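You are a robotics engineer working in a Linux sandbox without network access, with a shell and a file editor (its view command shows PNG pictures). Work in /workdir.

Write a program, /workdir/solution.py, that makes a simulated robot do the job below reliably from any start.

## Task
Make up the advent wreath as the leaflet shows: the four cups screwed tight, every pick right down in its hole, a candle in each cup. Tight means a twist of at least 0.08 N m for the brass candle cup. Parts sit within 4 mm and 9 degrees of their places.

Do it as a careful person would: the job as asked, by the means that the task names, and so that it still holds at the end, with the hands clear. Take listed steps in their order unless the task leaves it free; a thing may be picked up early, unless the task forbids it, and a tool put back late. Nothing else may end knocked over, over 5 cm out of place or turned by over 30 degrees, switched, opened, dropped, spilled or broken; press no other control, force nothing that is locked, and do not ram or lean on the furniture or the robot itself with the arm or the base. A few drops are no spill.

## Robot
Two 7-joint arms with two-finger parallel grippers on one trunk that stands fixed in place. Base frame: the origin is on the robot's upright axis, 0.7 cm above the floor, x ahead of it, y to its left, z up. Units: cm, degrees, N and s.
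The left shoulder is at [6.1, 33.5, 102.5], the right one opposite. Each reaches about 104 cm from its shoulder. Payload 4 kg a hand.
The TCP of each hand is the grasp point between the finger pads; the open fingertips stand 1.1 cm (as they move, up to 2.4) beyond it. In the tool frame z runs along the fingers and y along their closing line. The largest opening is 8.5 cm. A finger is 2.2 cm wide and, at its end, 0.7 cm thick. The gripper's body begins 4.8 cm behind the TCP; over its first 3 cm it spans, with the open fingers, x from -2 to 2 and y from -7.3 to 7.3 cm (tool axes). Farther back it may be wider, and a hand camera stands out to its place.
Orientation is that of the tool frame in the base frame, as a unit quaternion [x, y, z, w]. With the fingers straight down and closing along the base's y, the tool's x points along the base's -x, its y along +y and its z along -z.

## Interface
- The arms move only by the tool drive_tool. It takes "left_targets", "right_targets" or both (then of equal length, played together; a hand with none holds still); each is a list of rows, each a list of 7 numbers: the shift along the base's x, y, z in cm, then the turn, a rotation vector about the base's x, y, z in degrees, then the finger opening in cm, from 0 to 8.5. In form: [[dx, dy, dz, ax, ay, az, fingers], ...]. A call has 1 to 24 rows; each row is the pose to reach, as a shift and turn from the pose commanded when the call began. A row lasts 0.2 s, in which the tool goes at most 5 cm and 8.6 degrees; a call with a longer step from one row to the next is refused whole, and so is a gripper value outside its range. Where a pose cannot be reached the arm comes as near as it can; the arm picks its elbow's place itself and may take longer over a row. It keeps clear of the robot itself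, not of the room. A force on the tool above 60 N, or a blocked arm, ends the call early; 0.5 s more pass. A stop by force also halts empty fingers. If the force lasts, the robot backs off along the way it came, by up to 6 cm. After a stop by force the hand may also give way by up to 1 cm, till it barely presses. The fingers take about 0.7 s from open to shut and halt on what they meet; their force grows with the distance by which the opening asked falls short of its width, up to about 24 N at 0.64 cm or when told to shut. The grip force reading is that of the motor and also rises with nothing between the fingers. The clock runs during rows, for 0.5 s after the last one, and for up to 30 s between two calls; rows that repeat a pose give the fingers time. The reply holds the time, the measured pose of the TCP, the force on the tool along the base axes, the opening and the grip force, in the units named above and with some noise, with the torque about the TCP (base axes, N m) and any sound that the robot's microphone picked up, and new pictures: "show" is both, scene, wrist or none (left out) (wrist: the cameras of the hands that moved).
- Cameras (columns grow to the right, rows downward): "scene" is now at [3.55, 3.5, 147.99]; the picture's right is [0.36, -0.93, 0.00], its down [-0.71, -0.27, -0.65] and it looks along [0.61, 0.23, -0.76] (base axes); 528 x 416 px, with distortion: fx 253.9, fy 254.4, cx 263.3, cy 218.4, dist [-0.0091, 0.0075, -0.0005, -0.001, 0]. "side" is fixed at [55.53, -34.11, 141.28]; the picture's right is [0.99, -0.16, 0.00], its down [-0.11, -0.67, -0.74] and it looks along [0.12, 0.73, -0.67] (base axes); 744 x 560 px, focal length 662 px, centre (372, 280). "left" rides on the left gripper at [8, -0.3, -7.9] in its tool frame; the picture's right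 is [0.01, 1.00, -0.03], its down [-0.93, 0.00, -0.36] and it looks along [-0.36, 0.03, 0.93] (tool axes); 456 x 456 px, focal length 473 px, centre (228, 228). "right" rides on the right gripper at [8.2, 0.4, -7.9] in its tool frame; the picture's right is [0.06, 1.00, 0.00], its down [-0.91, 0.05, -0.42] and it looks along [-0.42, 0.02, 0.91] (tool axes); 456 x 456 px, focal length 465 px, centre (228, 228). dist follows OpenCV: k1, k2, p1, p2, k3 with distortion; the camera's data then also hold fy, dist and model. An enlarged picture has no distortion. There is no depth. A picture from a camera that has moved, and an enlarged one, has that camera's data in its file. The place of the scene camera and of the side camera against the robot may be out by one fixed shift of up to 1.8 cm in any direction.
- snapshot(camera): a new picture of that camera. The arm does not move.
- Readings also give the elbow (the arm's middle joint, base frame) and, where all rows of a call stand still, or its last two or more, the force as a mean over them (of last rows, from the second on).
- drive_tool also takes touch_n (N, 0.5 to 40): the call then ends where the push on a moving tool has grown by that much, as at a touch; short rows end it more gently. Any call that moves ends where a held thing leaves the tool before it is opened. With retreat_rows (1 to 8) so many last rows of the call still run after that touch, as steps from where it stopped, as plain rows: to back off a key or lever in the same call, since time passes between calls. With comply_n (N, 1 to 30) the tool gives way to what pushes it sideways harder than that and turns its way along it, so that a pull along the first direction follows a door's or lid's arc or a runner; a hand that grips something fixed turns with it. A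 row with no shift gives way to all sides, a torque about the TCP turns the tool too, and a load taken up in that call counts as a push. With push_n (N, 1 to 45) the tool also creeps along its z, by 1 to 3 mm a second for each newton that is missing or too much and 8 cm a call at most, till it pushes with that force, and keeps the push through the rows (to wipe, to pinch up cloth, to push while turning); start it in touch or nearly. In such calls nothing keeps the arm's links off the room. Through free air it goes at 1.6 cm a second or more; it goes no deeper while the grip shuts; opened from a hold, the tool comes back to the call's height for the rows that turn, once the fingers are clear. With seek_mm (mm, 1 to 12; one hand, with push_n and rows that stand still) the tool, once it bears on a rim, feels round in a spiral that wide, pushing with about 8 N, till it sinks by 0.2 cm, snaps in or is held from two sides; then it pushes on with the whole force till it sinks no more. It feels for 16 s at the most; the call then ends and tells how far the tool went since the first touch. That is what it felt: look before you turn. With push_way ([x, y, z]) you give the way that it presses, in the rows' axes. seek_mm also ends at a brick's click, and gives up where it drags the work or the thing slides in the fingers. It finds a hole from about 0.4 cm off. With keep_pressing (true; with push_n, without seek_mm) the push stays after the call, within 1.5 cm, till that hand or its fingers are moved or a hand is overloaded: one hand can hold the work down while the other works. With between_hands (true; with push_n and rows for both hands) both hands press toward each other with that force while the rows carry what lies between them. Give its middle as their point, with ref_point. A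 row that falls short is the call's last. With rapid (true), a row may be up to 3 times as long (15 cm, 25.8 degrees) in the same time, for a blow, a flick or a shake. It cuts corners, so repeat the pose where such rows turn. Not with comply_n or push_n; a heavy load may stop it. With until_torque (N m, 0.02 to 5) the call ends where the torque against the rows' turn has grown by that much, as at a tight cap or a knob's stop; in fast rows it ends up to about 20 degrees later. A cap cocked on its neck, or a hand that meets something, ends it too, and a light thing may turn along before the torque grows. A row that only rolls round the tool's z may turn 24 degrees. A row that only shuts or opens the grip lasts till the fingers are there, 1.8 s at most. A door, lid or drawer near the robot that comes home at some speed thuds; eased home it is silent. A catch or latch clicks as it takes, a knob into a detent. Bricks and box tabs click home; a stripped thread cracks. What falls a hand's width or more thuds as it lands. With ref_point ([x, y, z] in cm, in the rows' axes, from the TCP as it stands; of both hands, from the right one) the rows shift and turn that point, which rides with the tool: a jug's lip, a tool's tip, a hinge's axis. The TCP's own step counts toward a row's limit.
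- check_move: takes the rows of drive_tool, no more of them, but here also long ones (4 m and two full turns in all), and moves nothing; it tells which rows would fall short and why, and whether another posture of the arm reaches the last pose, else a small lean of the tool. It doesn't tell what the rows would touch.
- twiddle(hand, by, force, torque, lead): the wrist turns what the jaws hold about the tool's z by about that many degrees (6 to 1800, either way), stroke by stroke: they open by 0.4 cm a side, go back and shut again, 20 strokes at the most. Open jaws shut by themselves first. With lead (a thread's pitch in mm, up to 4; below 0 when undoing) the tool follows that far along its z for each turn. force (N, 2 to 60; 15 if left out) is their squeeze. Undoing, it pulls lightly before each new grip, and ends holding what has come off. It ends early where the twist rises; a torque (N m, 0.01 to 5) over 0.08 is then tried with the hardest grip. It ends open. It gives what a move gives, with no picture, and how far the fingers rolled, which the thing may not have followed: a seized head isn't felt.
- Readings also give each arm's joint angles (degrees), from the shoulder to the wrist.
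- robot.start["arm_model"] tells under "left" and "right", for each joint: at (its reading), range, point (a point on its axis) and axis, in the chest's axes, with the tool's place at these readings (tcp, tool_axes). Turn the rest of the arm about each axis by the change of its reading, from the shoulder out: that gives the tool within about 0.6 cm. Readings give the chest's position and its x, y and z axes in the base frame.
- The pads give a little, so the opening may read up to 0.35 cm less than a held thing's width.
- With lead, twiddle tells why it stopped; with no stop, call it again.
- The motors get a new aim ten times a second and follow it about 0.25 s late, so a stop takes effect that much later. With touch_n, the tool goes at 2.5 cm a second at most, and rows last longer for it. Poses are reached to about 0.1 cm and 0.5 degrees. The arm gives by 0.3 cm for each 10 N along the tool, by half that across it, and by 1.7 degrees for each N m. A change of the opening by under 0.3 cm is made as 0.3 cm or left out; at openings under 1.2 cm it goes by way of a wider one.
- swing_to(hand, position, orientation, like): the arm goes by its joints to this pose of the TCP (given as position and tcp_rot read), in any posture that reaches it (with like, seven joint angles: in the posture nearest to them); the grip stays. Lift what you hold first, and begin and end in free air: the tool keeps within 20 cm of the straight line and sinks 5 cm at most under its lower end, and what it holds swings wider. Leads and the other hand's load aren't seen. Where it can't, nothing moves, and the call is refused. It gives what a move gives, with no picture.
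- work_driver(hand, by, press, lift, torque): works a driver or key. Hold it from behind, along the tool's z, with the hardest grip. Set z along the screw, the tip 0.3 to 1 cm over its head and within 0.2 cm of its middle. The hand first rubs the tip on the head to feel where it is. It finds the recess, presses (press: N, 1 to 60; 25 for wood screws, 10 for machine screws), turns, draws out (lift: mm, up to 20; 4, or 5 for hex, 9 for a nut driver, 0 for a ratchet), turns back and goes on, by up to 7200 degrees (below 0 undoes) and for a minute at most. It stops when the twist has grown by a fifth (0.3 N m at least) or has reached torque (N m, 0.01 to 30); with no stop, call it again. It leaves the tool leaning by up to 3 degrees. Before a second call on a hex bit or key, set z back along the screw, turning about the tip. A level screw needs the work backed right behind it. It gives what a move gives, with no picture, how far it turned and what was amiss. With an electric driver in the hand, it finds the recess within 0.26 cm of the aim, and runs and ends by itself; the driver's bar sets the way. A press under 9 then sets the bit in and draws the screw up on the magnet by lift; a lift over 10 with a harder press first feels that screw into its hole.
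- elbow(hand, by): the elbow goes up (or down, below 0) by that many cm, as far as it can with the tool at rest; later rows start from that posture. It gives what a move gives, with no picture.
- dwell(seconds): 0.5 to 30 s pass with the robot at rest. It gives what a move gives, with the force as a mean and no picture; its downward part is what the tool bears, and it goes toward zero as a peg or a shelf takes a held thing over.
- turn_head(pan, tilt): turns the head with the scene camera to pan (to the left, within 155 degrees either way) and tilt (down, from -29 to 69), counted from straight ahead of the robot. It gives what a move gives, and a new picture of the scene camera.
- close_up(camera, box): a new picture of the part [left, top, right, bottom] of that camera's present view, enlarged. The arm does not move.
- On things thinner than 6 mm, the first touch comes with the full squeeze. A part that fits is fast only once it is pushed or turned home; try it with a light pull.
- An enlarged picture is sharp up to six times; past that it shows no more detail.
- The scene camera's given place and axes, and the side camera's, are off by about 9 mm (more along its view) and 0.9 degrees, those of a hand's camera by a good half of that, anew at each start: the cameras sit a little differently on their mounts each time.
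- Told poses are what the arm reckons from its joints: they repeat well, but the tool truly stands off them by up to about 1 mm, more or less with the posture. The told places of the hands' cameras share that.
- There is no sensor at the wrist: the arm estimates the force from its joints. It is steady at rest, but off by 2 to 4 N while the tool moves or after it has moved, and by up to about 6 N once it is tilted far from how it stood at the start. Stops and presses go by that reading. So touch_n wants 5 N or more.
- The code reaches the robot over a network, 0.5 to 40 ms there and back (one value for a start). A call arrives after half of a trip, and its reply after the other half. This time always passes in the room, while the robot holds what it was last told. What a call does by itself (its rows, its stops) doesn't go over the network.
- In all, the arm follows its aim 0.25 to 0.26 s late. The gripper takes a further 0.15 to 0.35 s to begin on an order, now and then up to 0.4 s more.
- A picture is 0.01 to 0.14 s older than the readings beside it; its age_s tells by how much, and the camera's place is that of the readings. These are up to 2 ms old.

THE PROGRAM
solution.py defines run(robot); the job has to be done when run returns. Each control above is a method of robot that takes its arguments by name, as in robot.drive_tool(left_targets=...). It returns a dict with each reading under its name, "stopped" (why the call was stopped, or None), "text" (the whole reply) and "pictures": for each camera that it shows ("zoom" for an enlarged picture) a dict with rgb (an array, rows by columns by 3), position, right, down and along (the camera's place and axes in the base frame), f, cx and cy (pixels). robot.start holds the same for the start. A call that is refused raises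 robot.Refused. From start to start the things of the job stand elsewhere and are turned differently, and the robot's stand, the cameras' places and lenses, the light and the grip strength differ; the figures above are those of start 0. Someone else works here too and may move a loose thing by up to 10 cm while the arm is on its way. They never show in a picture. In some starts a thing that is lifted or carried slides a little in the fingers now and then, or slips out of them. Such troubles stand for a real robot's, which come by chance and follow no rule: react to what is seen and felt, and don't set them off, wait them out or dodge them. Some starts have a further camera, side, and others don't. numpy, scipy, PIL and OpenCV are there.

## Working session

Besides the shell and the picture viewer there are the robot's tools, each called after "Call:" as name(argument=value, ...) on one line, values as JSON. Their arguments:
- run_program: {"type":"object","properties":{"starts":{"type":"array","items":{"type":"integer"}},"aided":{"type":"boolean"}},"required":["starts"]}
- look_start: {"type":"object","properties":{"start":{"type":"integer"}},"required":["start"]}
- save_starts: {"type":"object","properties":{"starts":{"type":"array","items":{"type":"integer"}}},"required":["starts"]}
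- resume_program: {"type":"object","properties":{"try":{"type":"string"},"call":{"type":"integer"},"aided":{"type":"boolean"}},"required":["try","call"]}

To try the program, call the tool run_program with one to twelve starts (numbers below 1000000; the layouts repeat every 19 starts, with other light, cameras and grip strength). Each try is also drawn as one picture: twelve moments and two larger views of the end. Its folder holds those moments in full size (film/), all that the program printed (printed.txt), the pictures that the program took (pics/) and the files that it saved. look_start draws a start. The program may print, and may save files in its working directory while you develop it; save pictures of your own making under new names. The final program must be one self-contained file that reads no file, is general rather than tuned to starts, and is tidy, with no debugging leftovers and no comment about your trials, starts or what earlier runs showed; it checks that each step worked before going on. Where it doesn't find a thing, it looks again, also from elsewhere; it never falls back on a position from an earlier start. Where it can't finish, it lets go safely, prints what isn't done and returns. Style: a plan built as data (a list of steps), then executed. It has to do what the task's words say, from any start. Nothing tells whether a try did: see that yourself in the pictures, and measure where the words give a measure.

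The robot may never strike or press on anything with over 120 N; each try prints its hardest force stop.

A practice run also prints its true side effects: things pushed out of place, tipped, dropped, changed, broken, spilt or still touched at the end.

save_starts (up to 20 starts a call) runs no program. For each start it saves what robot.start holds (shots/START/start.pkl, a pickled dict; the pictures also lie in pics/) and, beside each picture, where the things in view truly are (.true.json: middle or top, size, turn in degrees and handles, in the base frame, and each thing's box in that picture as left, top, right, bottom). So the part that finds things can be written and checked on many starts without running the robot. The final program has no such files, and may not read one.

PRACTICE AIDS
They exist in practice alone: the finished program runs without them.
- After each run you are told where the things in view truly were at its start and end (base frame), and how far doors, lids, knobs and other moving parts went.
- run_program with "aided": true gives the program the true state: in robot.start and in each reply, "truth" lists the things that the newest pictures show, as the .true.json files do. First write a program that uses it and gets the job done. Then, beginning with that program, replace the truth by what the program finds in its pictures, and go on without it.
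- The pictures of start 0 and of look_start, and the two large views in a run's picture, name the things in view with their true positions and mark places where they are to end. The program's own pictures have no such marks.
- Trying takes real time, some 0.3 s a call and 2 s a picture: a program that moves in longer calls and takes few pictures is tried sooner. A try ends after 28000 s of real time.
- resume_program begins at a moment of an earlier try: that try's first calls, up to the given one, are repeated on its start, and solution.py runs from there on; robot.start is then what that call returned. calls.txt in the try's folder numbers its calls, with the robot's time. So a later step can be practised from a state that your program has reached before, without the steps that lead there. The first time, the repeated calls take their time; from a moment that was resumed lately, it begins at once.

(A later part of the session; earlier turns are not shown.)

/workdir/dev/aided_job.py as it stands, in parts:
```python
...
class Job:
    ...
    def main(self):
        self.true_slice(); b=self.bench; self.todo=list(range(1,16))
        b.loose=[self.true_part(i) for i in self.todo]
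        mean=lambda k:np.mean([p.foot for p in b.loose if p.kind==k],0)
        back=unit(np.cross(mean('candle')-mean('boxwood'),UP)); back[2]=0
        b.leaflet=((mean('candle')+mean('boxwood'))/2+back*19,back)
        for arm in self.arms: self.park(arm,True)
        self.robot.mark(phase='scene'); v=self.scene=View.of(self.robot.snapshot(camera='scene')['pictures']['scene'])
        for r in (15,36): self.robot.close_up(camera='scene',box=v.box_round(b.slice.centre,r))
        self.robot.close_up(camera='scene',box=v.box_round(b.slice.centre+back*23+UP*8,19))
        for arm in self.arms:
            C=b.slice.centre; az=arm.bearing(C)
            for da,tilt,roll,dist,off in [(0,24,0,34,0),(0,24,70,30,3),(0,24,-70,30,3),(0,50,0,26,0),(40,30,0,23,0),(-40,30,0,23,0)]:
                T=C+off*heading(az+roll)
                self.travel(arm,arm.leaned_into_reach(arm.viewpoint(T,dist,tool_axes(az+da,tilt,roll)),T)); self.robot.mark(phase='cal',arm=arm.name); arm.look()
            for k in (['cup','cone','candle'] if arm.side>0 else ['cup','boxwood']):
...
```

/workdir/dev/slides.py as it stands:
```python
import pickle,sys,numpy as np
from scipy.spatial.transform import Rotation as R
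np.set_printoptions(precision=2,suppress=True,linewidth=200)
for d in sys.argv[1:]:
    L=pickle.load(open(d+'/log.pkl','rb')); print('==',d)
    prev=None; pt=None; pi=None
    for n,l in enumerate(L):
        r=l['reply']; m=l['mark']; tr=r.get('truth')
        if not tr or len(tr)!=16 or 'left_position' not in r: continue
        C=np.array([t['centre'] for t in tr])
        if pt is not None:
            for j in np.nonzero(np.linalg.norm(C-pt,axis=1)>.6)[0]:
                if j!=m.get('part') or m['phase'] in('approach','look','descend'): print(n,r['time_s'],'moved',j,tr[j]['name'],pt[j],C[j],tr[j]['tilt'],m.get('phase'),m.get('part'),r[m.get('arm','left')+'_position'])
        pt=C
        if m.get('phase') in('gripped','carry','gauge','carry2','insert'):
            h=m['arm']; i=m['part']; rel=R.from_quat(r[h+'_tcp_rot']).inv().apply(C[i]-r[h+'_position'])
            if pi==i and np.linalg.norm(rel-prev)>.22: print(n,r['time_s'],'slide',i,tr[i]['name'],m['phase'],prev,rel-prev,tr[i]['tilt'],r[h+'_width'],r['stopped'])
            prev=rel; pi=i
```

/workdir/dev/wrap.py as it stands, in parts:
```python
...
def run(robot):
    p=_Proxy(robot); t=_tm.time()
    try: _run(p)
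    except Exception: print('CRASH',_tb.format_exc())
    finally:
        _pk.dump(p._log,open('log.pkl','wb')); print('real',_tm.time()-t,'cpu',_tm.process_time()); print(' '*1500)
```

```bash
cd /workdir; sed -i "s/print(' '\*1500)/print('-'*1100)/" dev/wrap.py; python3 dev/slides.py runs/011_start* | cut -c1-170; grep -E "SETBACK|MOVED|LYING|CRASH|again" runs/011_start*/printed.txt | cut -c10-230; for s in 9 11; do grep -h -E "cup|stroke|end" runs/011_start$s/printed.txt | cut -c1-150 | head -22; done
```

```text
== runs/011_start10
50 89.4 slide 13 brass candle cup gauge [-0.21  0.06  2.3 ] [ 0.68 -0.98 18.84] 44 0.0 stopped in row 4 (left hand): the held thing left the tool; the commanded pose is n
51 90.5 slide 13 brass candle cup gauge [ 0.47 -0.93 21.14] [-1.5  -0.46 -0.08] 0 0.99 None
52 91.6 slide 13 brass candle cup gauge [-1.03 -1.39 21.06] [-2.16 -0.1   7.74] 0 0.99 None
53 93.6 slide 13 brass candle cup gauge [-3.19 -1.49 28.81] [10.79 17.06 -0.18] 0 0.99 None
155 343.0 moved 14 brass candle cup [72.2 21.9 80.4] [72.8 21.8 80.4] 0 screw 15 [65.35, 9.34, 82.42]
213 437.7 slide 5 silver ball pick gauge [-0.08 -0.1   2.41] [-0.04 -0.03 -0.34] 38 2.99 None
234 473.1 slide 9 silver ball pick carry2 [-0.03 -0.01  2.49] [ 0.02 -0.07 -0.43] 1 2.99 None
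309 600.1 slide 10 boxwood pick insert [-0.3  -0.04  2.25] [0.09 0.18 0.1 ] 0 5.05 None
== runs/011_start11
265 536.4 slide 5 silver ball pick insert [-0.19  0.01  2.48] [ 0.08 -0.1  -0.31] 0 4.25 None
== runs/011_start13
224 478.8 slide 7 frosted cone pick gauge [-0.11 -0.02  2.1 ] [-0.11 -0.02  0.38] 40 2.75 None
402 783.7 slide 1 tall red candle gauge [-0.38 -0.02  2.67] [-0.21  0.03  0.26] 38 1.95 None
== runs/011_start14
166 345.8 moved 15 brass candle cup [53.1 -4.9 74.7] [53.5  0.7 74.7] 0 descend 15 [53.16, -4.88, 81.22]
167 348.1 moved 15 brass candle cup [53.5  0.7 74.7] [53.6  2.1 74.7] 0 descend 15 [53.09, -4.9, 76.85]
== runs/011_start15
56 106.6 slide 13 brass candle cup carry2 [-0.38 -0.01  2.46] [-0.18 -0.03  0.21] 1 2.79 None
156 319.4 moved 0 large birch slice [70.2 -8.2 77.5] [70.1 -7.5 77.5] 0 screw 14 [74.0, -14.64, 83.71]
156 319.4 moved 13 brass candle cup [77.2 -4.4 81.4] [77.1 -3.7 81.4] 0 screw 14 [74.0, -14.64, 83.71]
== runs/011_start17
311 632.5 slide 6 boxwood pick insert [-0.39 -0.01  2.25] [-0.06 -0.01  0.28] 0 5.17 None
== runs/011_start4
50 94.3 slide 13 brass candle cup gauge [-0.27  0.03  2.35] [-0.11 -0.14 -0.13] 40 2.52 None
350 699.1 slide 10 boxwood pick gauge [-0.35  0.03  2.29] [ 0.12 -0.13 -0.25] 40 4.08 None
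462 885.4 slide 2 tall red candle insert [-0.19  0.01  2.67] [ 3.57 -5.68 12.27] 90 2.96 None
== runs/011_start5
274 575.6 slide 11 frosted cone pick insert [-0.1  -0.01  1.94] [-0.28  0.11  0.66] 1 3.88 None
427 854.5 slide 1 tall red candle carry2 [-0.41 -0.01  2.83] [-0.11  0.    0.19] 1 2.05 None
== runs/011_start6
== runs/011_start7
163 319.3 moved 13 brass candle cup [78.9 -0.4 79.3] [78.8 -1.  79.3] 0 screw 14 [75.83, 9.5, 81.63]
358 672.7 slide 6 boxwood pick insert [-0.45 -0.04  2.11] [2.92 0.98 3.44] 80 4.92 None
== runs/011_start8
103 198.1 moved 0 large birch slice [66.6  0.6 77.2] [66.   0.6 77.1] 1 screw 13 [73.62, 2.37, 83.08]
284 570.8 slide 5 silver ball pick carry2 [-0.03 -0.01  2.43] [ 0.03  0.01 -0.25] 1 3.25 None
416 798.5 slide 1 tall red candle gauge [-0.66  0.06  2.71] [-17.42  -2.84  51.01] 41 3.25 None
417 799.6 slide 1 tall red candle gauge [-18.08  -2.78  53.72] [-17.58   0.18   0.27] 41 3.25 None
418 804.1 slide 1 tall red candle gauge [-35.66  -2.6   54.  ] [ 23.87  29.37 -33.64] 41 3.25 None
426 818.9 moved 1 tall red candle [33.2  6.8 80.6] [26.7 11.1 75. ] 90 carry2 2 [66.41, -6.74, 94.28]
467 876.6 slide 2 tall red candle insert [-0.03  0.05  2.74] [ 5.6   8.37 12.93] 90 3.15 None
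== runs/011_start9
363 702.3 slide 12 boxwood pick gauge [-2.21  0.09  4.93] [-23.23 -37.8   16.25] 3 0.0 None
365 704.5 slide 12 boxwood pick gauge [-25.43 -37.7   21.18] [-7.48 -0.28  3.14] 3 1.01 None
366 710.2 slide 12 boxwood pick gauge [-32.91 -37.99  24.32] [70.96 69.29  6.59] 3 1.01 None
380 737.4 slide 1 tall red candle gauge [-0.43 -0.04  2.82] [-0.3   0.03  0.18] 37 2.16 None
397 764.4 slide 1 tall red candle insert [-0.71  0.03  2.98] [-0.31  0.06  0.01] 0 3.16 None
start10/printed.txt:  SETBACK the cup slipped out of the fingers stopped in row 4 (left hand): the held thing left the tool; the commanded pose is now the measured one {'name': 'brass candle cup', 'centre': [56.6, 21.3, 7
start11/printed.txt:  SETBACK row 1 steps farther than a row can; nothing moved None {'name': 'brass candle cup', 'centre': [81.2, 9.5, 80.5], 'size': [4.1, 4.1, 3.3], 'yaw': 172.0, 'tilt': 0, 'foot_top_z': [78.8, 82.1]} 
start14/printed.txt:  SETBACK the cup slipped out of the fingers None {'name': 'brass candle cup', 'centre': [53.6, 2.1, 74.7], 'size': [3.9, 3.9, 3.1], 'yaw': -160.0, 'tilt': 0, 'foot_top_z': [73.2, 76.3]} [array([  2.5,
start8/printed.txt:  SETBACK row 1 steps farther than a row can; nothing moved None {'name': 'tall red candle', 'centre': [31.7, 4.2, 134.3], 'size': [2.3, 2.1, 11.3], 'yaw': -88.0, 'tilt': 4, 'foot_top_z': [128.6, 140.1]
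start9/printed.txt:  SETBACK row 1 steps farther than a row can; nothing moved None {'name': 'brass candle cup', 'centre': [78.6, 19.0, 81.8], 'size': [4.1, 4.1, 3.3], 'yaw': -108.0, 'tilt': 0, 'foot_top_z': [80.2, 83.5]}
start9/printed.txt:  SETBACK the boxwood slipped out of the fingers None {'name': 'boxwood pick', 'centre': [87.2, 9.3, 78.3], 'size': [4.5, 4.3, 5.7], 'yaw': 124.0, 'tilt': 3, 'foot_top_z': [75.3, 81.3]} [array([-58. ,  
13 cup [53.1  31.1  74.85] left tilt 20 [  6.    -2.94  48.5    1.61 120.  ] t 77.9
   stroke 120 120 120 False [78.6, 18.7, 81.9] -117.0 [72.8, 23.9] -87.0 [-0.4 -1.4  6.6] [ 0.15  0.06 -0.22] 2.83
   stroke 120 120 240 False [78.5, 18.6, 81.9] 122.0 [72.8, 23.9] -87.0 [ 2.  -2.7  1. ] [-0.14  0.26 -0.19] 2.88
   stroke 120 120 361 False [78.5, 18.7, 81.9] 12.0 [72.7, 24.0] -87.0 [ 0.8 -3.1  2.5] [-0.23  0.14  0.09] 2.88
   stroke 120 120 481 False [78.4, 19.1, 81.9] -35.0 [72.6, 24.3] -87.0 [ 2.3 -2.3  0.2] [-0.13  0.25 -0.16] 2.77
   stroke 120 120 601 False [78.5, 19.1, 81.8] -144.0 [72.6, 24.3] -86.0 [-8.9  5.   5.8] [ 0.12  0.03 -0.14] 2.77
  SETBACK row 1 steps farther than a row can; nothing moved None {'name': 'brass candle cup', 'centre': [78.6, 19.0, 81.8], 'size': [4.1, 4.1, 3.3], '
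14 cup [53.1  23.3  74.85] left tilt 10 [  5.25 -12.26  57.29   2.   120.  ] t 168.9
   stroke 120 119 119 False [77.8, 30.1, 81.9] 8.0 [72.7, 24.2] -86.0 [ 0.8 -1.2  4.9] [ 0.05  0.35 -0.24] 2.77
   stroke 120 16 135 True [77.8, 30.2, 81.9] -3.0 [72.7, 24.2] -86.0 [-0.5 -0.4  1.6] [-0.06 -0.04  0.01] 2.83
   stroke 12 12 147 False [77.8, 30.2, 81.9] -15.0 [72.7, 24.2] -86.0 [ 0.2  2.8 -4.5] [-0.61  0.23 -0.3 ] 2.83
   stroke 92 13 161 True [77.8, 30.1, 81.9] -28.0 [72.7, 24.2] -86.0 [-2.6  0.6 -1.6] [-0.16 -0.01 -0.12] 2.83
   stroke 12 12 172 False [77.8, 30.2, 81.9] -39.0 [72.7, 24.2] -86.0 [ 0.  -0.9 -5.9] [ 0.05  0.17 -0.1 ] 2.83
   stroke 67 67 240 False [77.8, 30.2, 82.1] -107.0 [72.7, 24.3] -86.0 [-1.4  1.  -9.1] [-0.06 -0.02 -0.16] 2.83
   stroke 120 35 274 True [77.9, 30.3, 81.9] -141.0 [72.7, 24.3] -86.0 [-0.2 -0.5  2.2] [ 0.16  0.05 -0.17] 2.88
   stroke 12 11 286 False [77.9, 30.3, 81.9] -152.0 [72.7, 24.3] -86.0 [-4.2  0.4  6.9] [-0.08  0.25 -0.14] 2.88
   stroke 74 70 356 True [77.9, 30.3, 81.9] 137.0 [72.7, 24.3] -86.0 [-1.2  0.9  1.2] [ 0.03 -0.16 -0.03] 2.88
   stroke 12 12 368 False [77.9, 30.3, 81.9] 124.0 [72.7, 24.3] -86.0 [-3.9  0.4  2.7] [ 0.01  0.09 -0.04] 2.83
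   stroke 108 108 476 False [77.9, 30.3, 81.8] 14.0 [72.8, 24.3] -86.0 [ 1.   1.2 -4.9] [ 0.1   0.34 -0.11] 2.8
   stroke 120 35 512 True [77.9, 30.3, 81.8] -18.0 [72.8, 24.3] -86.0 [ 0.5 -0.4  2.2] [0.16 0.24 0.01] 2.8
   stroke 12 12 524 False [77.9, 30.3, 81.8] -28.0 [72.8, 24.3] -86.0 [-2.5  1.4  4.5] [ 0.13 -0.28 -0.02] 2.77
   stroke 73 72 596 False [77.9, 30.3, 81.8] -100.0 [72.8, 24.3] -86.0 [-0.6  3.7  5.7] [ 0.    0.45 -0.16] 2.77
13 cup [54.2  23.1  73.54] left tilt 30 [  8.25 -11.41  32.85   1.23 100.  ] t 78.2
   stroke 100 100 100 False [81.7, 9.5, 80.7] 142.0 [75.9, 14.8] -88.0 [-1.5  0.8  6.8] [ 0.13 -0.13 -0.15] 2.84
   stroke 100 100 200 False [81.7, 9.4, 80.6] 55.0 [75.9, 14.8] -88.0 [-2.1  1.8  6.1] [-0.06  0.11 -0.12] 2.88
   stroke 100 100 299 False [81.6, 9.4, 80.6] -18.0 [75.9, 14.8] -88.0 [-0.6 -2.1  4.2] [-0.04 -0.16 -0.02] 2.88
   stroke 100 100 400 False [81.6, 9.4, 80.6] -119.0 [75.8, 14.8] -88.0 [ 1.1 -1.2  3.7] [-0.06 -0.02 -0.2 ] 2.88
   stroke 100 100 500 False [81.6, 9.4, 80.6] 142.0 [75.8, 14.8] -88.0 [ 0.3 -2.1  3. ] [-0.11  0.05 -0.23] 2.84
   stroke 100 100 600 False [81.5, 9.4, 80.5] 42.0 [75.8, 14.8] -88.0 [ 1.4 -4.7  2. ] [ 0.18 -0.27  0.04] 2.75
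   stroke 100 100 700 False [81.4, 9.4, 80.5] -57.0 [75.7, 14.9] -89.0 [ 0.8 -2.   3.8] [-0.13  0.17 -0.07] 2.88
   stroke 100 100 800 False [81.3, 9.7, 80.5] -91.0 [75.5, 15.1] -88.0 [ 1.4 -5.1  2.4] [ 0.12 -0.02 -0.07] 2.88
   stroke 100 101 901 False [81.2, 9.6, 80.5] 179.0 [75.5, 15.0] -89.0 [-5.2 -1.   2. ] [-0.03 -0.31 -0.13] 2.79
   stroke 100 101 1001 False [81.2, 9.5, 80.5] 112.0 [75.5, 15.0] -89.0 [-4.3  0.   5.4] [ 0.05  0.05 -0.3 ] 2.75
  SETBACK row 1 steps farther than a row can; nothing moved None {'name': 'brass candle cup', 'centre': [81.2, 9.5, 80.5], 'size': [4.1, 4.1, 3.3], 'y
14 cup [56.8  14.9  73.54] left tilt 25 [  6.56 -19.51  50.8    1.86 120.  ] t 208.0
   stroke 120 120 120 False [81.0, 20.7, 80.7] -136.0 [75.5, 15.0] -89.0 [-2.9 -1.   9.2] [-0.06 -0.02 -0.1 ] 2.79
   stroke 120 120 240 False [81.0, 20.7, 80.6] 175.0 [75.5, 15.0] -89.0 [ 1.5 -1.5  4.3] [-0.13 -0.06  0.02] 2.84
   stroke 120 120 360 False [81.0, 20.7, 80.6] 54.0 [75.5, 15.0] -89.0 [-1.9  0.5  4.4] [-0.05 -0.19  0.01] 2.88
   stroke 120 120 480 False [80.9, 20.7, 80.6] -66.0 [75.5, 15.0] -89.0 [-2.9  0.7  4.8] [ 0.17 -0.21 -0.1 ] 2.79
   stroke 120 26 506 True [80.9, 20.7, 80.6] -92.0 [75.5, 15.0] -89.0 [-0.3 -1.   1.5] [ 0.12 -0.11  0.03] 2.88
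   stroke 12 12 518 False [80.9, 20.7, 80.6] -104.0 [75.5, 15.0] -89.0 [-1.  -0.5  1.7] [-0.05 -0.09  0.02] 2.88
   stroke 82 82 600 False [80.9, 20.8, 80.5] 174.0 [75.5, 15.0] -89.0 [-3.9 -1.   3.5] [ 0.08 -0.25 -0.04] 2.84
   stroke 120 120 720 False [81.0, 20.8, 80.5] 54.0 [75.5, 15.1] -89.0 [-2.7  1.3  2.7] [ 0.05  0.18 -0.05] 2.88
   stroke 120 120 840 False [81.0, 20.8, 80.5] -67.0 [75.5, 15.1] -89.0 [-2.9  1.5  3. ] [ 0.28 -0.27 -0.03] 2.79
```

```bash
cd /workdir && for s in 7 13; do grep -h -E "cup|stroke|end" runs/011_start$s/printed.txt | grep -B1 -E "True|cup" | cut -c1-130 | head -24; done; grep -h -E "cup|stroke|end|probe|pressed" runs/011_start8/printed.txt | cut -c1-130 | head -20; python3 - <<'E'
import re,glob
for f in sorted(glob.glob('/workdir/runs/01[01]_*/printed.txt')):
    t=open(f).read(); out=[]
    for blk in re.split(r'\n(?=\d+ )',t)[1:]:
        k=blk.split()[1]; n=len(re.findall('probe',blk)); st=re.findall(r'stroke \d+ -?\d+ (\d+)',blk)
        out.append(f"{k[:3]}{n}"+(f"/{st[-1]}" if st else ''))
    print(f.split('/')[3],*out)
E
```

```text
13 cup [55.3   9.4  73.12] left tilt 35 [  9.06 -25.88  25.28   1.79 100.  ] t 78.1
   stroke 100 63 63 True [78.9, -0.2, 79.5] -101.0 [72.3, 2.3] 24.0 [ 1.3 -1.7 -0.8] [ 0.16 -0.18 -0.05] 2.56
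--
   stroke 25 25 100 False [78.9, -0.1, 79.5] -138.0 [72.3, 2.5] 24.0 [ 0.2  1.  -2. ] [ 0.05 -0.14 -0.01] 2.56
   stroke 100 54 154 True [78.9, -0.3, 79.5] 167.0 [72.4, 2.3] 23.0 [ 0.1 -1.   0.1] [ 0.28 -0.19 -0.09] 2.6
--
   stroke 34 33 200 False [78.8, -0.1, 79.5] 121.0 [72.3, 2.5] 24.0 [-0.6 -1.9 -0.2] [ 0.08 -0.38  0.06] 2.6
   stroke 100 68 267 True [78.9, -0.4, 79.4] 53.0 [72.4, 2.4] 22.0 [-0.1 -1.9  0. ] [ 0.24 -0.17  0.04] 2.56
--
   stroke 100 100 400 False [78.9, -0.2, 79.4] -78.0 [72.4, 2.5] 22.0 [-1.5 -0.6  2.1] [ 0.5  -0.15 -0.12] 2.49
   stroke 100 41 441 True [78.9, -0.3, 79.4] -120.0 [72.4, 2.5] 22.0 [ 1.7 -2.3  0.6] [ 0.18 -0.19 -0.07] 2.53
--
   stroke 47 47 500 False [78.8, -0.2, 79.4] -179.0 [72.3, 2.6] 22.0 [-2.  -2.1  1.9] [-0.03 -0.34  0.02] 2.49
   stroke 100 84 583 True [78.8, -0.3, 79.4] 96.0 [72.3, 2.5] 22.0 [-0.9 -1.4 -0.4] [ 0.11 -0.15  0.07] 2.56
   stroke 12 12 595 False [78.8, -0.3, 79.4] 84.0 [72.3, 2.5] 22.0 [-1.2 -4.4  0.5] [ 0.28 -0.32  0.02] 2.56
   stroke 100 76 671 True [78.8, -0.3, 79.3] 8.0 [72.4, 2.5] 22.0 [-0.5 -2.2  0. ] [ 0.38 -0.24 -0.03] 2.56
   stroke 12 12 684 False [78.8, -0.3, 79.3] -5.0 [72.4, 2.5] 22.0 [ 1.2 -3.6 -1.6] [ 0.04 -0.37  0.03] 2.56
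   stroke 100 93 777 True [78.8, -0.3, 79.3] -100.0 [72.3, 2.5] 22.0 [-0.9 -3.2  0.5] [ 0.25 -0.16  0.06] 2.53
   stroke 12 12 789 False [78.8, -0.3, 79.3] -112.0 [72.3, 2.5] 22.0 [ 2.7 -5.   0.4] [ 0.61  0.09 -0.06] 2.6
   stroke 88 71 860 True [78.9, -0.2, 79.3] 177.0 [72.4, 2.5] 22.0 [-0.1 -1.8 -0.8] [ 0.01 -0.28 -0.05] 2.6
   stroke 12 12 872 False [78.8, -0.2, 79.3] 165.0 [72.3, 2.5] 22.0 [ 2.9 -3.6  0.4] [ 0.48 -0.18  0.01] 2.6
   stroke 100 39 910 True [78.9, -0.6, 79.3] 131.0 [72.6, 2.6] 19.0 [ 1.8 -2.7 -0.1] [ 0.25 -0.09 -0.27] 2.49
   stroke 12 1 911 True [78.9, -0.3, 79.3] 130.0 [72.6, 2.7] 19.0 [-0.4 -0.6  0.5] [ 0.4   0.08 -0.02] 2.49
   stroke 12 3 914 True [78.9, -0.5, 79.3] 127.0 [72.6, 2.8] 17.0 [ 0.6 -3.3  0.2] [ 0.32  0.03 -0.14] 2.49
13 cup [53.5   7.2  74.19] right tilt 20 [  5.29  40.38  91.74   1.75 140.  ] t 80.8
--
   stroke 140 140 420 False [72.9, -6.4, 80.6] -156.0 [67.2, -10.7] -98.0 [-1.3  2.1  3.2] [ 0.13  0.21 -0.19] 2.48
   stroke 140 43 463 True [72.9, -6.4, 80.6] 160.0 [67.2, -10.6] -98.0 [ 1.1 -0.9  0.8] [-0.14  0.26  0.1 ] 2.52
--
   stroke 140 140 700 False [72.9, -6.5, 80.5] -83.0 [67.1, -10.8] -99.0 [3.8 3.7 3.9] [-0.43  0.22 -0.23] 2.52
   stroke 140 5 705 True [72.6, -6.2, 80.5] -92.0 [67.0, -10.6] -97.0 [-3.9  1.2  1.4] [0.02 0.02 0.  ] 2.52
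--
   stroke 140 140 980 False [72.6, -6.5, 80.5] 6.0 [66.9, -10.7] -99.0 [ 5.3 -0.8  3.8] [-0.25  0.26 -0.11] 2.65
   stroke 140 15 995 True [72.6, -6.5, 80.5] -9.0 [66.9, -10.7] -99.0 [-1.   0.4  1.5] [-0.03  0.   -0.17] 2.6
   stroke 12 4 1000 True [72.8, -6.5, 80.5] -13.0 [67.0, -10.7] -99.0 [-1.1  0.2  0.9] [-0.27 -0.05 -0.24] 2.6
   stroke 12 11 1011 False [72.8, -6.6, 80.6] -21.0 [67.0, -10.7] -100.0 [ 1.6 -0.2 -2.7] [-0.27  0.01 -0.04] 2.6
   stroke 109 15 1026 True [72.8, -6.7, 80.5] -23.0 [66.8, -10.5] -102.0 [-1.3  2.6 -2.5] [-0.39 -0.22 -0.14] 2.52
   stroke 12 3 1028 True [72.7, -7.2, 80.5] -26.0 [66.5, -10.7] -105.0 [-2.3 -0.5 -1.1] [-0.02  0.02 -0.24] 2.52
   stroke 12 1 1029 True [72.7, -7.1, 80.5] -27.0 [66.5, -10.6] -106.0 [ 0.3  1.8 -0.9] [-0.21  0.11 -0.11] 2.52
   stroke 12 1 1030 True [72.7, -7.2, 80.5] -28.0 [66.4, -10.5] -107.0 [-0.3  1.5 -0.6] [-0.4   0.07 -0.15] 2.52
  end [-0.01 -0.06  0.02] 0 [0.6 2.2 0.8] 228.1
14 cup [53.1  -0.2  74.19] right tilt 0 [  2.31  35.05 144.56   1.76 260.  ] t 228.1
--
   stroke 260 260 780 False [69.9, -16.8, 80.6] 58.0 [66.5, -10.5] -106.0 [ 1.  -2.4 -1.8] [-0.28 -0.13 -0.09] 2.56
   stroke 260 56 836 True [69.9, -16.9, 80.5] 2.0 [66.5, -10.6] -107.0 [0.8 2.3 1. ] [-0.2   0.11 -0.07] 2.6
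   stroke 12 12 848 False [69.9, -16.9, 80.5] -10.0 [66.5, -10.6] -107.0 [1.8 1.4 1.3] [-0.15 -0.07 -0.3 ] 2.6
   stroke 192 13 861 True [69.8, -16.9, 80.5] -23.0 [66.5, -10.6] -107.0 [0.8 1.3 0.9] [-0.41 -0.08 -0.15] 2.6
--
13 cup [42.3  -5.3  73.96] left tilt 25 [  6.64 -56.65  34.77   1.25 120.  ] t 77.0
  probe 0 [ 0.02 -0.08  0.3 ] 0 [-0.4  1.5  2.8] 109.5
  pressed [ 0.02 -0.08  0.3 ] 0 [-2.3  2.4  7.3] 111.6
   stroke 120 120 120 False [73.6, 1.4, 81.0] 20.0 [65.9, 0.8] -40.0 [-2.8  0.5  5.7] [-0.13 -0.13 -0.15] 2.76
   stroke 120 18 138 True [73.7, 1.4, 81.0] 49.0 [65.9, 0.8] -40.0 [2.  0.2 2.8] [-0.24  0.03 -0.22] 2.8
   stroke 12 12 150 False [73.7, 1.4, 81.0] 38.0 [65.9, 0.8] -40.0 [ 3.1  0.1 -0.6] [-0.24  0.01 -0.2 ] 2.76
   stroke 90 90 240 False [73.7, 1.7, 81.0] -52.0 [65.9, 0.9] -39.0 [-1.5  1.3 -6.8] [ 0.02 -0.21 -0.16] 2.76
   stroke 120 78 318 True [73.8, 1.5, 80.9] -130.0 [66.0, 0.9] -41.0 [0.  0.6 0. ] [-0.13 -0.45 -0.25] 2.87
   stroke 12 8 326 True [73.8, 1.5, 80.9] -138.0 [66.0, 0.9] -41.0 [ 1.   0.6 -0.6] [-0.1  -0.15 -0.03] 2.87
   stroke 12 12 338 False [73.8, 1.5, 80.9] -150.0 [66.0, 0.9] -41.0 [-0.5  3.5  3.3] [-0.34 -0.14 -0.12] 2.87
   stroke 22 21 360 False [73.8, 1.5, 80.9] -172.0 [66.0, 0.9] -41.0 [1.1 4.  7.7] [-0.24 -0.05 -0.09] 2.87
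   stroke 120 47 407 True [74.0, 1.3, 80.9] -145.0 [66.2, 0.9] -42.0 [-0.9  1.5  2. ] [-0.13 -0.21 -0.11] 2.83
   stroke 12 12 419 False [74.0, 1.3, 80.9] -157.0 [66.2, 0.9] -42.0 [-3.7  3.6 -2. ] [-0.41 -0.07 -0.3 ] 2.83
   stroke 61 44 463 True [74.2, 0.9, 81.0] 159.0 [66.4, 0.7] -43.0 [ 0.   0.4 -7.2] [ 0.08 -0.24 -0.05] 2.83
   stroke 12 12 475 False [74.0, 1.0, 81.2] 147.0 [66.2, 0.7] -43.0 [ 2.5 -1.  -6.1] [ 0.15 -0.52  0.  ] 2.83
   stroke 120 119 594 True [74.1, 1.5, 80.9] 25.0 [66.3, 1.0] -41.0 [-1.7 -0.9  1.8] [ 0.07 -0.39  0.08] 2.76
   stroke 12 12 606 False [74.1, 1.5, 80.9] 14.0 [66.3, 1.0] -41.0 [ 4.2 -0.9  2.5] [-0.29 -0.18 -0.51] 2.83
   stroke 108 35 641 True [74.1, 1.5, 80.9] -20.0 [66.3, 1.0] -41.0 [2.2 0.2 0.4] [-0.02 -0.09 -0.24] 2.83
   stroke 12 7 647 True [74.1, 1.5, 80.9] -27.0 [66.3, 1.0] -41.0 [-0.2  3.6  0.4] [-0.27 -0.46 -0.18] 2.83
   stroke 12 12 659 False [74.1, 1.5, 80.9] -38.0 [66.3, 1.0] -41.0 [-3.5  2.9  5.3] [ 0.14 -0.44 -0.09] 2.83
010_start1 cup1/1269 cup1/1259 cup1/1276 con7 con1 bal1 bal1 box1 box1 box2 box3 can1 can1 can1
010_start2 cup1/1275 cup1/1267 cup1/1287 con1 con1 bal1 bal1 box1 box1 box1 box4 can1 can1 can1
010_start3 cup1/918 cup1/908 cup0 con1 con2 bal1 bal1 box1 box1 box1 box19 can1 can1 can1
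011_start10 cup0 cup1/1256 cup1/1243 con1 con1 bal2 bal3 box1 box1 box1 box1 can1 can1 can1
011_start11 cup1/1001 cup1/1092 cup1/1154 con1 con1 bal1 bal1 box6 box1 box1 box1 can1 can1 can1
011_start13 cup6/1030 cup1/1138 cup1/1088 con1 con1 bal1 bal1 box1 box1 box2 box3 can3 can1 can1
011_start14 cup2/1234 cup1/1090 cup0 con1 con2 bal1 bal1 box1 box1 box2 box1 can1 can1 can1
011_start15 cup2/1267 cup2/1786 cup1/1214 con1 con1 bal1 bal1 box1 box1 box1 box1 can1 can1 can1
011_start17 cup1/1111 cup1/1029 cup1/1036 con1 con1 bal1 bal1 box1 box2 box1 box1 can1 can1 can1
011_start4 cup1/1099 cup1/1119 cup1/964 con1 con1 bal1 bal1 box1 box2 box1 box1 can1 can19 can1
011_start5 cup1/1132 cup1/1118 cup1/1120 con2 con4 bal1 bal1 box1 box2 box1 box1 can1 can1 can1
011_start6 cup1/1105 cup1/1102 cup1/1136 con1 con1 bal1 bal4 box1 box1 box1 box1 can1 can1 can1
011_start7 cup1/916 cup1/919 cup1/914 con1 con1 bal1 bal5 box19 box1 box1 box1 can1 can1 can1
011_start8 cup1/1194 cup1/950 cup7/934 con1 con1 bal1 bal1 box2 box1 box2 box1 can0 can19 can1
011_start9 cup1/601 cup1/1075 cup1/1045 con1 con1 bal1 bal1 box1 box7 box1 box0 can4 can1 can1
```

```bash
cd /workdir && cat > dev/data.py <<'E'
import pickle,glob,cv2,numpy as np,sys,functools
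np.set_printoptions(precision=2,suppress=True,linewidth=200)
@functools.lru_cache(4)
def load(d):
    L=pickle.load(open(d+'/log.pkl','rb')); st={}
    for l in L:
        r=l['reply']; st.update({k:v for k,v in r.items() if k!='pictures' and not (k=='truth' and len(v or [])!=16)}); l['state']=dict(st)
    return L
def pic(l,cam=None):
    ps=l['reply']['pictures']; p=dict(ps[cam] if cam else list(ps.values())[0]); p['rgb']=cv2.imdecode(np.frombuffer(p['rgb'],np.uint8),1); return p
def pics(d,phase=None): return [(n,l) for n,l in enumerate(load(d)) if l['reply'].get('pictures') and (phase is None or l['mark'].get('phase')==phase)]
RUNS=sorted(glob.glob('/workdir/runs/01[01]_*'),key=lambda d:int(d.split('start')[1]))
def montage(ims,cols,out,labels=None,maxw=1900):
    h=max(i.shape[0] for i in ims); w=max(i.shape[1] for i in ims); rows=-(-len(ims)//cols); m=np.zeros((rows*h,cols*w,3),np.uint8)
    for k,i in enumerate(ims):
        if i.ndim==2: i=np.dstack([i]*3)
        m[k//cols*h:k//cols*h+i.shape[0],k%cols*w:k%cols*w+i.shape[1]]=i
    f=min(1,maxw/m.shape[1]); m=cv2.resize(m,None,fx=f,fy=f,interpolation=cv2.INTER_AREA)
    for k,t in enumerate(labels or []): cv2.putText(m,str(t),(int(k%cols*w*f)+2,int(k//cols*h*f)+12),0,.42,(255,255,0),1,cv2.LINE_AA)
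    cv2.imwrite(out,m[...,::-1])
E
cd dev; python3 - <<'E'
from data import *
ims=[];lab=[]
for k,d in enumerate(RUNS[:12]):
    P=pics(d,'gauge'); j=3*(k%8)
    for n,l in P[j:j+3]: ims.append(pic(l)['rgb']); lab.append(d[-7:]+f' {n}')
montage(ims,6,'../v/a.png',lab)
E
```

```text
(no output)
```

View /workdir/v/a.png

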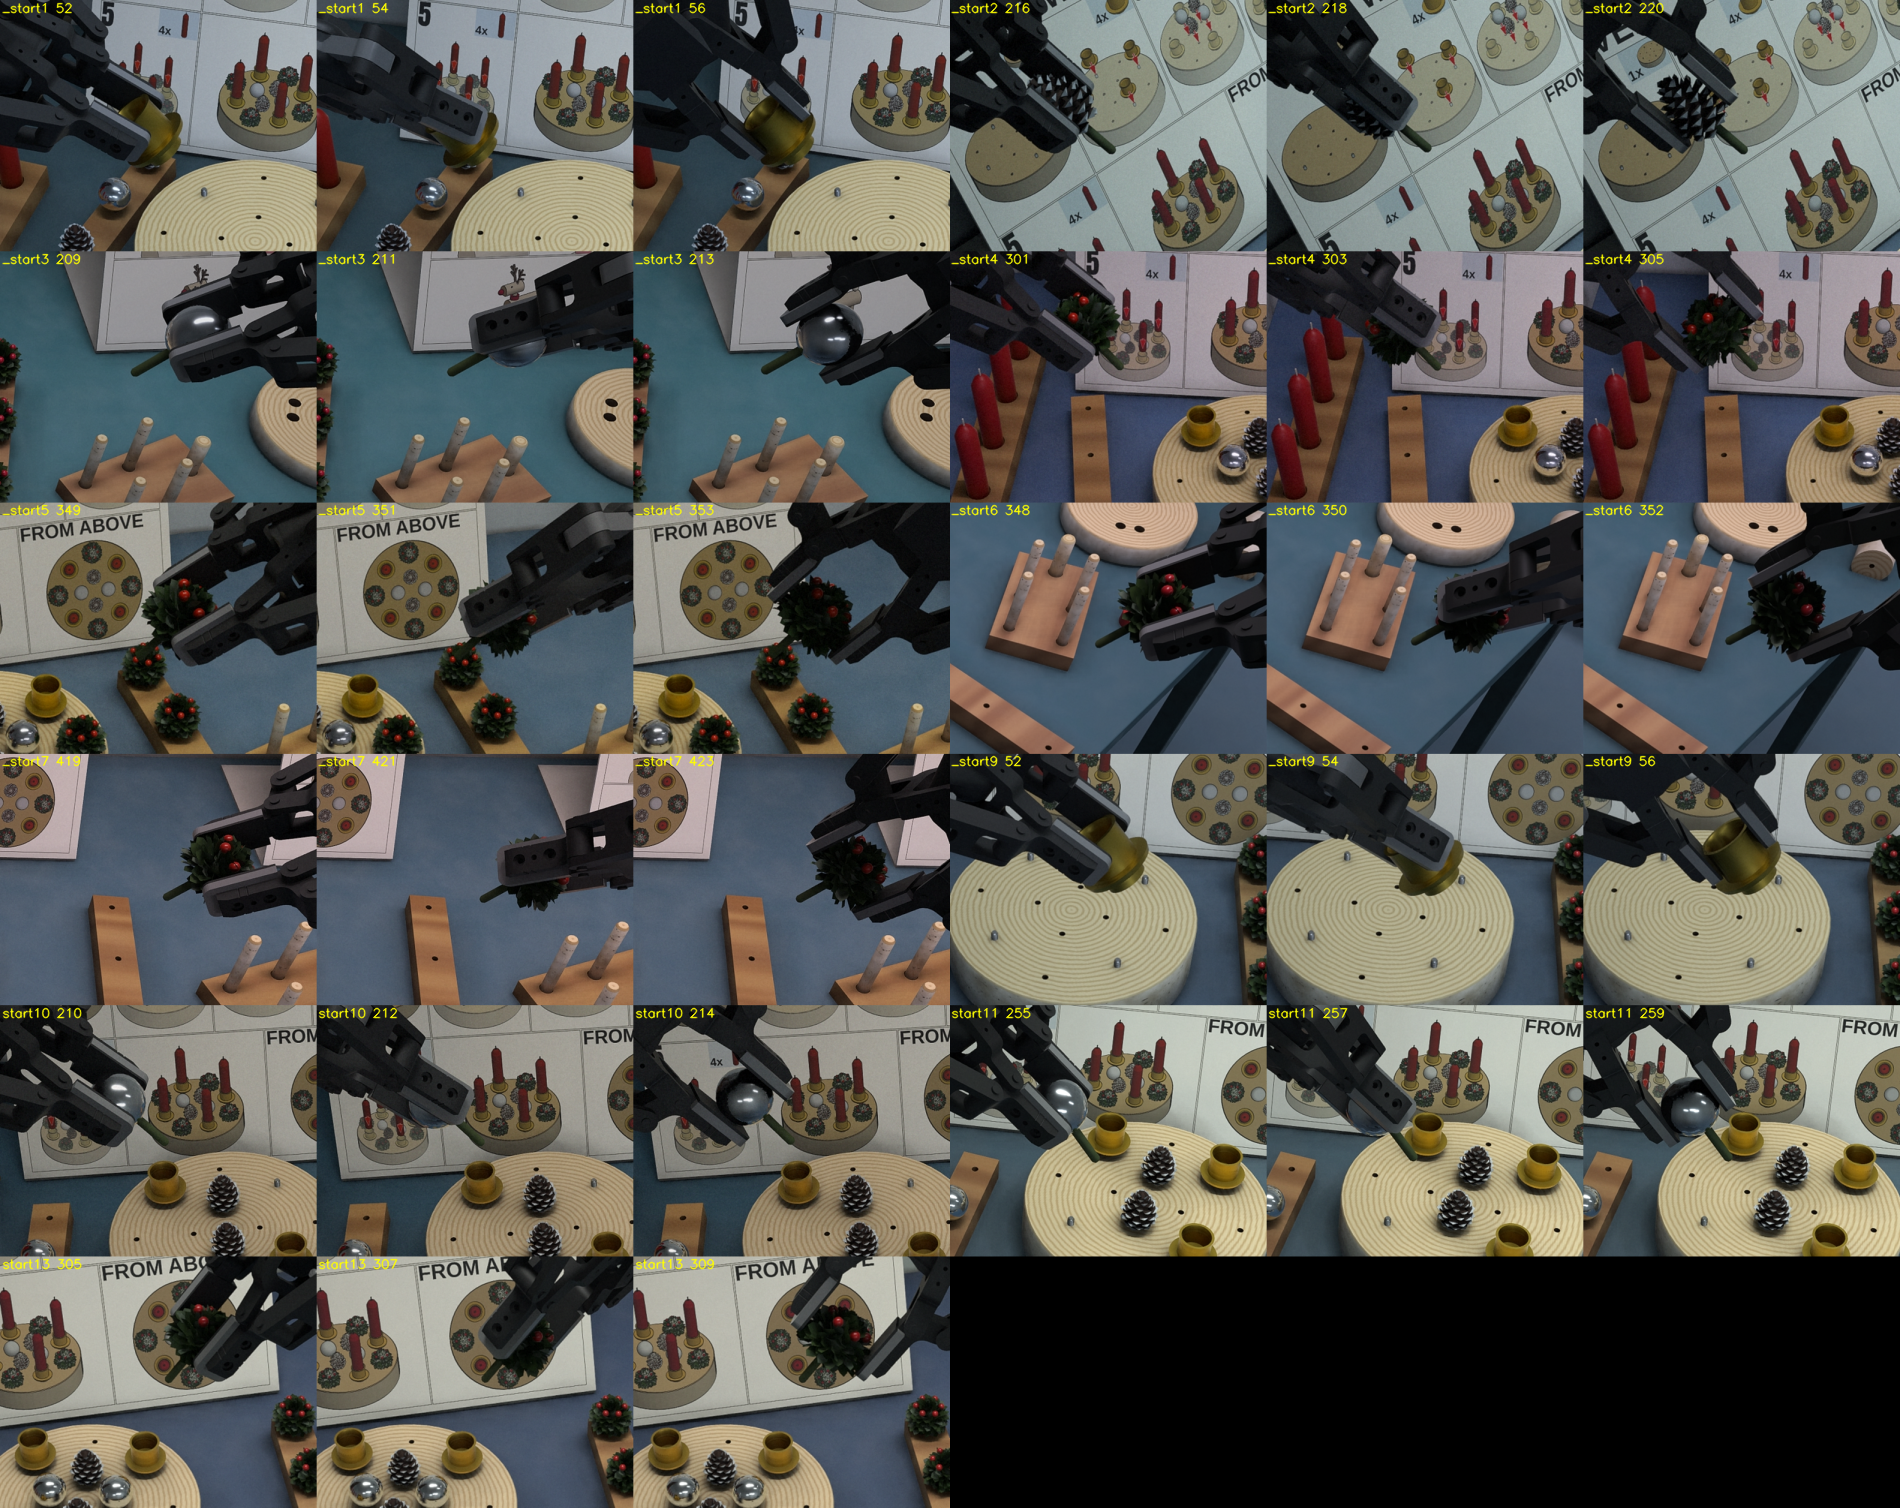

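```bash
cd /workdir && grep -A14 -E "^2 candle" runs/011_start4/printed.txt | cut -c1-100; grep -A13 -E "^6 box" runs/011_start7/printed.txt | cut -c1-100;  cd dev; python3 - <<'E'
from data import *
# capture statistics and tracking behaviour
L=load('/workdir/runs/011_start4')
for n in range(420,428):
    l=L[n]; s=l['state']; h=l['mark']['arm']; print(n,l['name'],{k:(len(v) if isinstance(v,list) else v) for k,v in l['args'].items()},s[h+'_position'],s['truth'][2]['centre'],s['truth'][14]['centre'],s[h+'_joint angles'],(l['reply'].get('stopped') or '')[:40])
L=load('/workdir/runs/011_start9')
for n in range(356,365):
    l=L[n]; s=l['state']; h=l['mark']['arm']; print(n,l['name'],s[h+'_position'],s[h+'_width'],s['truth'][12]['centre'],s[h+'_joint angles'],(l['reply'].get('stopped') or '')[:60])
L=load('/workdir/runs/011_start14')
for n in range(163,169):
    l=L[n]; s=l['state']; h=l['mark']['arm']; print(n,l['name'],s['time_s'],s[h+'_position'],s[h+'_width'],s['truth'][15]['centre'])
L=load('/workdir/runs/011_start10')
print(L[50]['reply']['text'][:1500]); print([k for k in L[50]['reply']])
E
```

```text
2 candle [70.8 34.2 74.1] left tilt 5 [  0.06   0.66 -16.22   4.52   3.61] t 810.5
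  width 2.1259615384615382
  in-hand err [ 0.06 -0.03 -0.01] 1
  probe 0 [-0.02  0.14  1.88] 1 [-1.  -0.8  0. ] 826.9
  probe 1 [-0.12 -0.16  1.88] 0 [ 0.9  0.  -1.2] 830.0
  probe 2 [ 0.08 -0.16  1.78] 1 [-1.2 -0.1  0.5] 832.9
  probe 3 [0.18 0.04 1.88] 0 [ 0.5  0.9 -0.8] 836.1
  probe 4 [0.08 0.24 1.88] 1 [ 1.5  0.  -0.7] 839.0
  probe 5 [-0.12  0.14  1.88] 0 [ 0.5 -1.2  0.7] 842.0
  probe 6 [-0.22  0.04  1.88] 0 [-1.1  0.2  0.1] 844.9
  probe 7 [-0.32 -0.06  1.88] 0 [ 0.  -1.2 -0.2] 848.0
  probe 8 [-0.02 -0.36  1.88] 0 [ 0.  -2.1 -0.2] 850.9
  probe 9 [ 0.18 -0.06  1.88] 0 [ 0.2  0.1 -0.8] 854.0
  probe 10 [0.28 0.14 1.88] 0 [ 0.6 -0.8 -0.5] 857.7
  probe 11 [-0.02  0.34  1.88] 0 [-0.3 -1.4 -0.5] 860.9
6 boxwood [ 59.4 -21.7  73.7] right tilt 25 [ 3.05 12.43 37.13  3.38  0.68] t 575.6
  width 4.367647058823529
  in-hand err [-0.    0.02  0.03] 0
  probe 0 [-0.05  0.13  1.95] 0 [0.1 0.2 0.6] 611.1
  probe 1 [-0.15 -0.17  1.95] 1 [0.7 1.  1. ] 614.8
  probe 2 [ 0.05 -0.07  1.85] 1 [-0.5  0.1  1.4] 617.9
  probe 3 [0.45 0.03 1.95] 1 [0.1 0.8 0.7] 621.1
  probe 4 [0.15 0.23 1.95] 1 [-0.1  0.7  1.2] 624.4
  probe 5 [-0.05  0.23  1.95] 0 [1.2 0.8 1.8] 627.7
  probe 6 [-0.15  0.03  1.95] 1 [1.  1.4 1.2] 631.0
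  probe 7 [-0.35 -0.17  1.95] 1 [-0.3  1.7  0.5] 634.2
  probe 8 [ 0.05 -0.27  1.95] 1 [0.8 1.1 1.2] 637.4
  probe 9 [ 0.25 -0.07  1.95] 0 [ 1.2  1.2 -0.1] 640.6
  probe 10 [0.35 0.13 1.95] 0 [0.2 0.3 0.8] 643.7
420 drive_tool {'left_targets': 6} [70.73, 34.22, 85.47] [70.8, 34.2, 82.8] [73.0, 13.8, 79.8] [-5.2, 52.2, -9.0, 60.9, 8.1, 62.3, -4.4] 
421 drive_tool {'left_targets': 9} [72.95, 13.82, 92.68] [73.0, 13.8, 90.0] [73.0, 13.8, 79.8] [13.2, 58.6, -10.7, 33.7, 9.5, 83.5, -2.8] 
422 snapshot {'camera': 'left'} [72.95, 13.82, 92.68] [73.0, 13.8, 90.0] [73.0, 13.8, 79.8] [13.2, 58.6, -10.7, 33.7, 9.5, 83.5, -2.8] 
423 drive_tool {'left_targets': 2} [72.92, 13.99, 89.58] [73.0, 14.0, 86.9] [73.0, 13.8, 79.8] [12.8, 58.5, -10.5, 39.7, 9.7, 77.1, -3.3] 
424 drive_tool {'left_targets': 17, 'touch_n': 6} [72.92, 13.95, 89.17] [73.0, 14.0, 86.5] [73.0, 13.8, 79.8] [12.8, 58.7, -10.5, 40.1, 9.7, 76.7, -3.3] stopped in row 7 (left hand): the force 
425 drive_tool {'left_targets': 3} [72.89, 13.73, 89.51] [72.9, 13.7, 86.8] [73.0, 13.8, 79.8] [12.7, 58.9, -10.7, 39.0, 9.2, 77.7, -3.6] 
426 drive_tool {'left_targets': 17, 'touch_n': 6} [72.85, 13.72, 89.18] [72.9, 13.7, 86.5] [73.0, 13.8, 79.8] [12.6, 58.9, -10.7, 39.8, 9.2, 76.9, -3.2] stopped in row 7 (left hand): the force 
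427 drive_tool {'left_targets': 3} [73.01, 13.75, 89.51] [73.1, 13.7, 86.8] [73.0, 13.8, 79.8] [13.1, 58.9, -10.3, 39.0, 9.5, 77.5, -3.9] 
356 drive_tool [82.24, 11.41, 87.54] 8.51 [87.2, 9.1, 78.3] [7.2, 62.2, -27.2, 44.3, 29.9, 54.2, -12.0] 
357 snapshot [82.24, 11.41, 87.54] 8.51 [87.2, 9.1, 78.3] [7.2, 62.2, -27.2, 44.3, 29.9, 54.2, -12.0] 
358 drive_tool [86.66, 9.24, 84.98] 6.05 [87.2, 9.1, 78.3] [9.1, 67.9, -26.1, 38.3, 30.4, 48.0, -11.2] 
359 drive_tool [86.62, 9.27, 80.4] 6.05 [87.2, 9.1, 78.3] [8.9, 70.4, -24.6, 41.5, 30.9, 42.0, -12.7] 
360 drive_tool [86.62, 9.27, 80.44] 4.51 [87.2, 9.1, 78.3] [8.9, 70.3, -24.6, 41.5, 30.9, 42.0, -12.7] 
361 snapshot [86.62, 9.27, 80.44] 4.51 [87.2, 9.1, 78.3] [8.9, 70.3, -24.6, 41.5, 30.9, 42.0, -12.7] 
362 drive_tool [86.69, 9.36, 83.67] 3.39 [87.2, 9.1, 78.3] [8.9, 68.2, -25.2, 40.3, 30.1, 45.1, -11.7] stopped in row 5 (left hand): the held thing left the tool; 
363 drive_tool [50.24, 17.08, 111.33] 0.0 [87.2, 9.3, 78.3] [-58.0, 61.0, -91.4, 94.5, -1.1, 54.7, 71.6] 
364 drive_tool [50.25, 17.09, 111.33] 1.01 [87.2, 9.3, 78.3] [-58.0, 61.0, -91.4, 94.5, -1.1, 54.7, 71.6] 
163 snapshot 340.5 [62.0, -6.91, 97.81] 8.48 [53.1, -4.9, 74.7]
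164 drive_tool 343.2 [48.53, -7.07, 84.0] 8.48 [53.1, -4.9, 74.7]
165 snapshot 343.2 [48.53, -7.07, 84.0] 8.48 [53.1, -4.9, 74.7]
166 drive_tool 345.8 [53.16, -4.88, 81.22] 4.22 [53.5, 0.7, 74.7]
167 drive_tool 348.1 [53.09, -4.9, 76.85] 4.22 [53.6, 2.1, 74.7]
168 drive_tool 350.0 [53.08, -4.9, 76.86] 0.0 [53.6, 2.1, 74.7]
time_s: 89.4
left_position: [50.57, 21.91, 96.18]
left_tcp_rot: [0.983, -0.124, 0.131, 0.017]
left_ft_force: [-0.2, -1.4, 2.0]
left_wrist_torque: [0.25, 0.12, -0.05]
left_width: 0.0
left_grip_force: 29.5
left_joint angles: [7.8, 15.9, -7.4, 106.8, 3.1, 42.2, -2.3]
left_elbow: [17.4, 32.0, 143.01]
right_position: [41.95, -36.51, 102.46]
right_tcp_rot: [0.995, -0.043, 0.088, 0.001]
right_ft_force: [-0.6, 0.8, 0.9]
right_wrist_torque: [-0.24, 0.14, 0.07]
right_width: 8.53
right_grip_force: 0.0
right_joint angles: [-20.2, 2.5, -14.5, 109.2, 0.2, 58.3, 0.7]
right_elbow: [7.41, -34.11, 144.51]
left joints allow a turn about the tool's z of: [230.0, -240.0]
chest position: [-0.01, 0.02, 102.48]
chest axes: [[1.0, 0.0, 0.0], [0.0, 1.0, 0.0], [0.0, 0.0, 1.0]]
head pan, tilt: [6.2, 50.0]
stopped in row 4 (left hand): the held thing left the tool; the commanded pose is now the measured one
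['stopped', 'text', 'time_s', 'left_position', 'left_tcp_rot', 'left_ft_force', 'left_wrist_torque', 'left_width', 'left_grip_force', 'left_joint angles', 'left_elbow', 'right_position', 'right_tcp_rot', 'right_ft_force', 'right_wrist_torque', 'right_width', 'right_grip_force', 'right_joint angles', 'right_elbow', "left joints allow a turn about the tool's z of", 'chest position', 'chest axes', 'head pan, tilt', 'stopped in row 4 (left hand)', 'truth', 'pictures']
```

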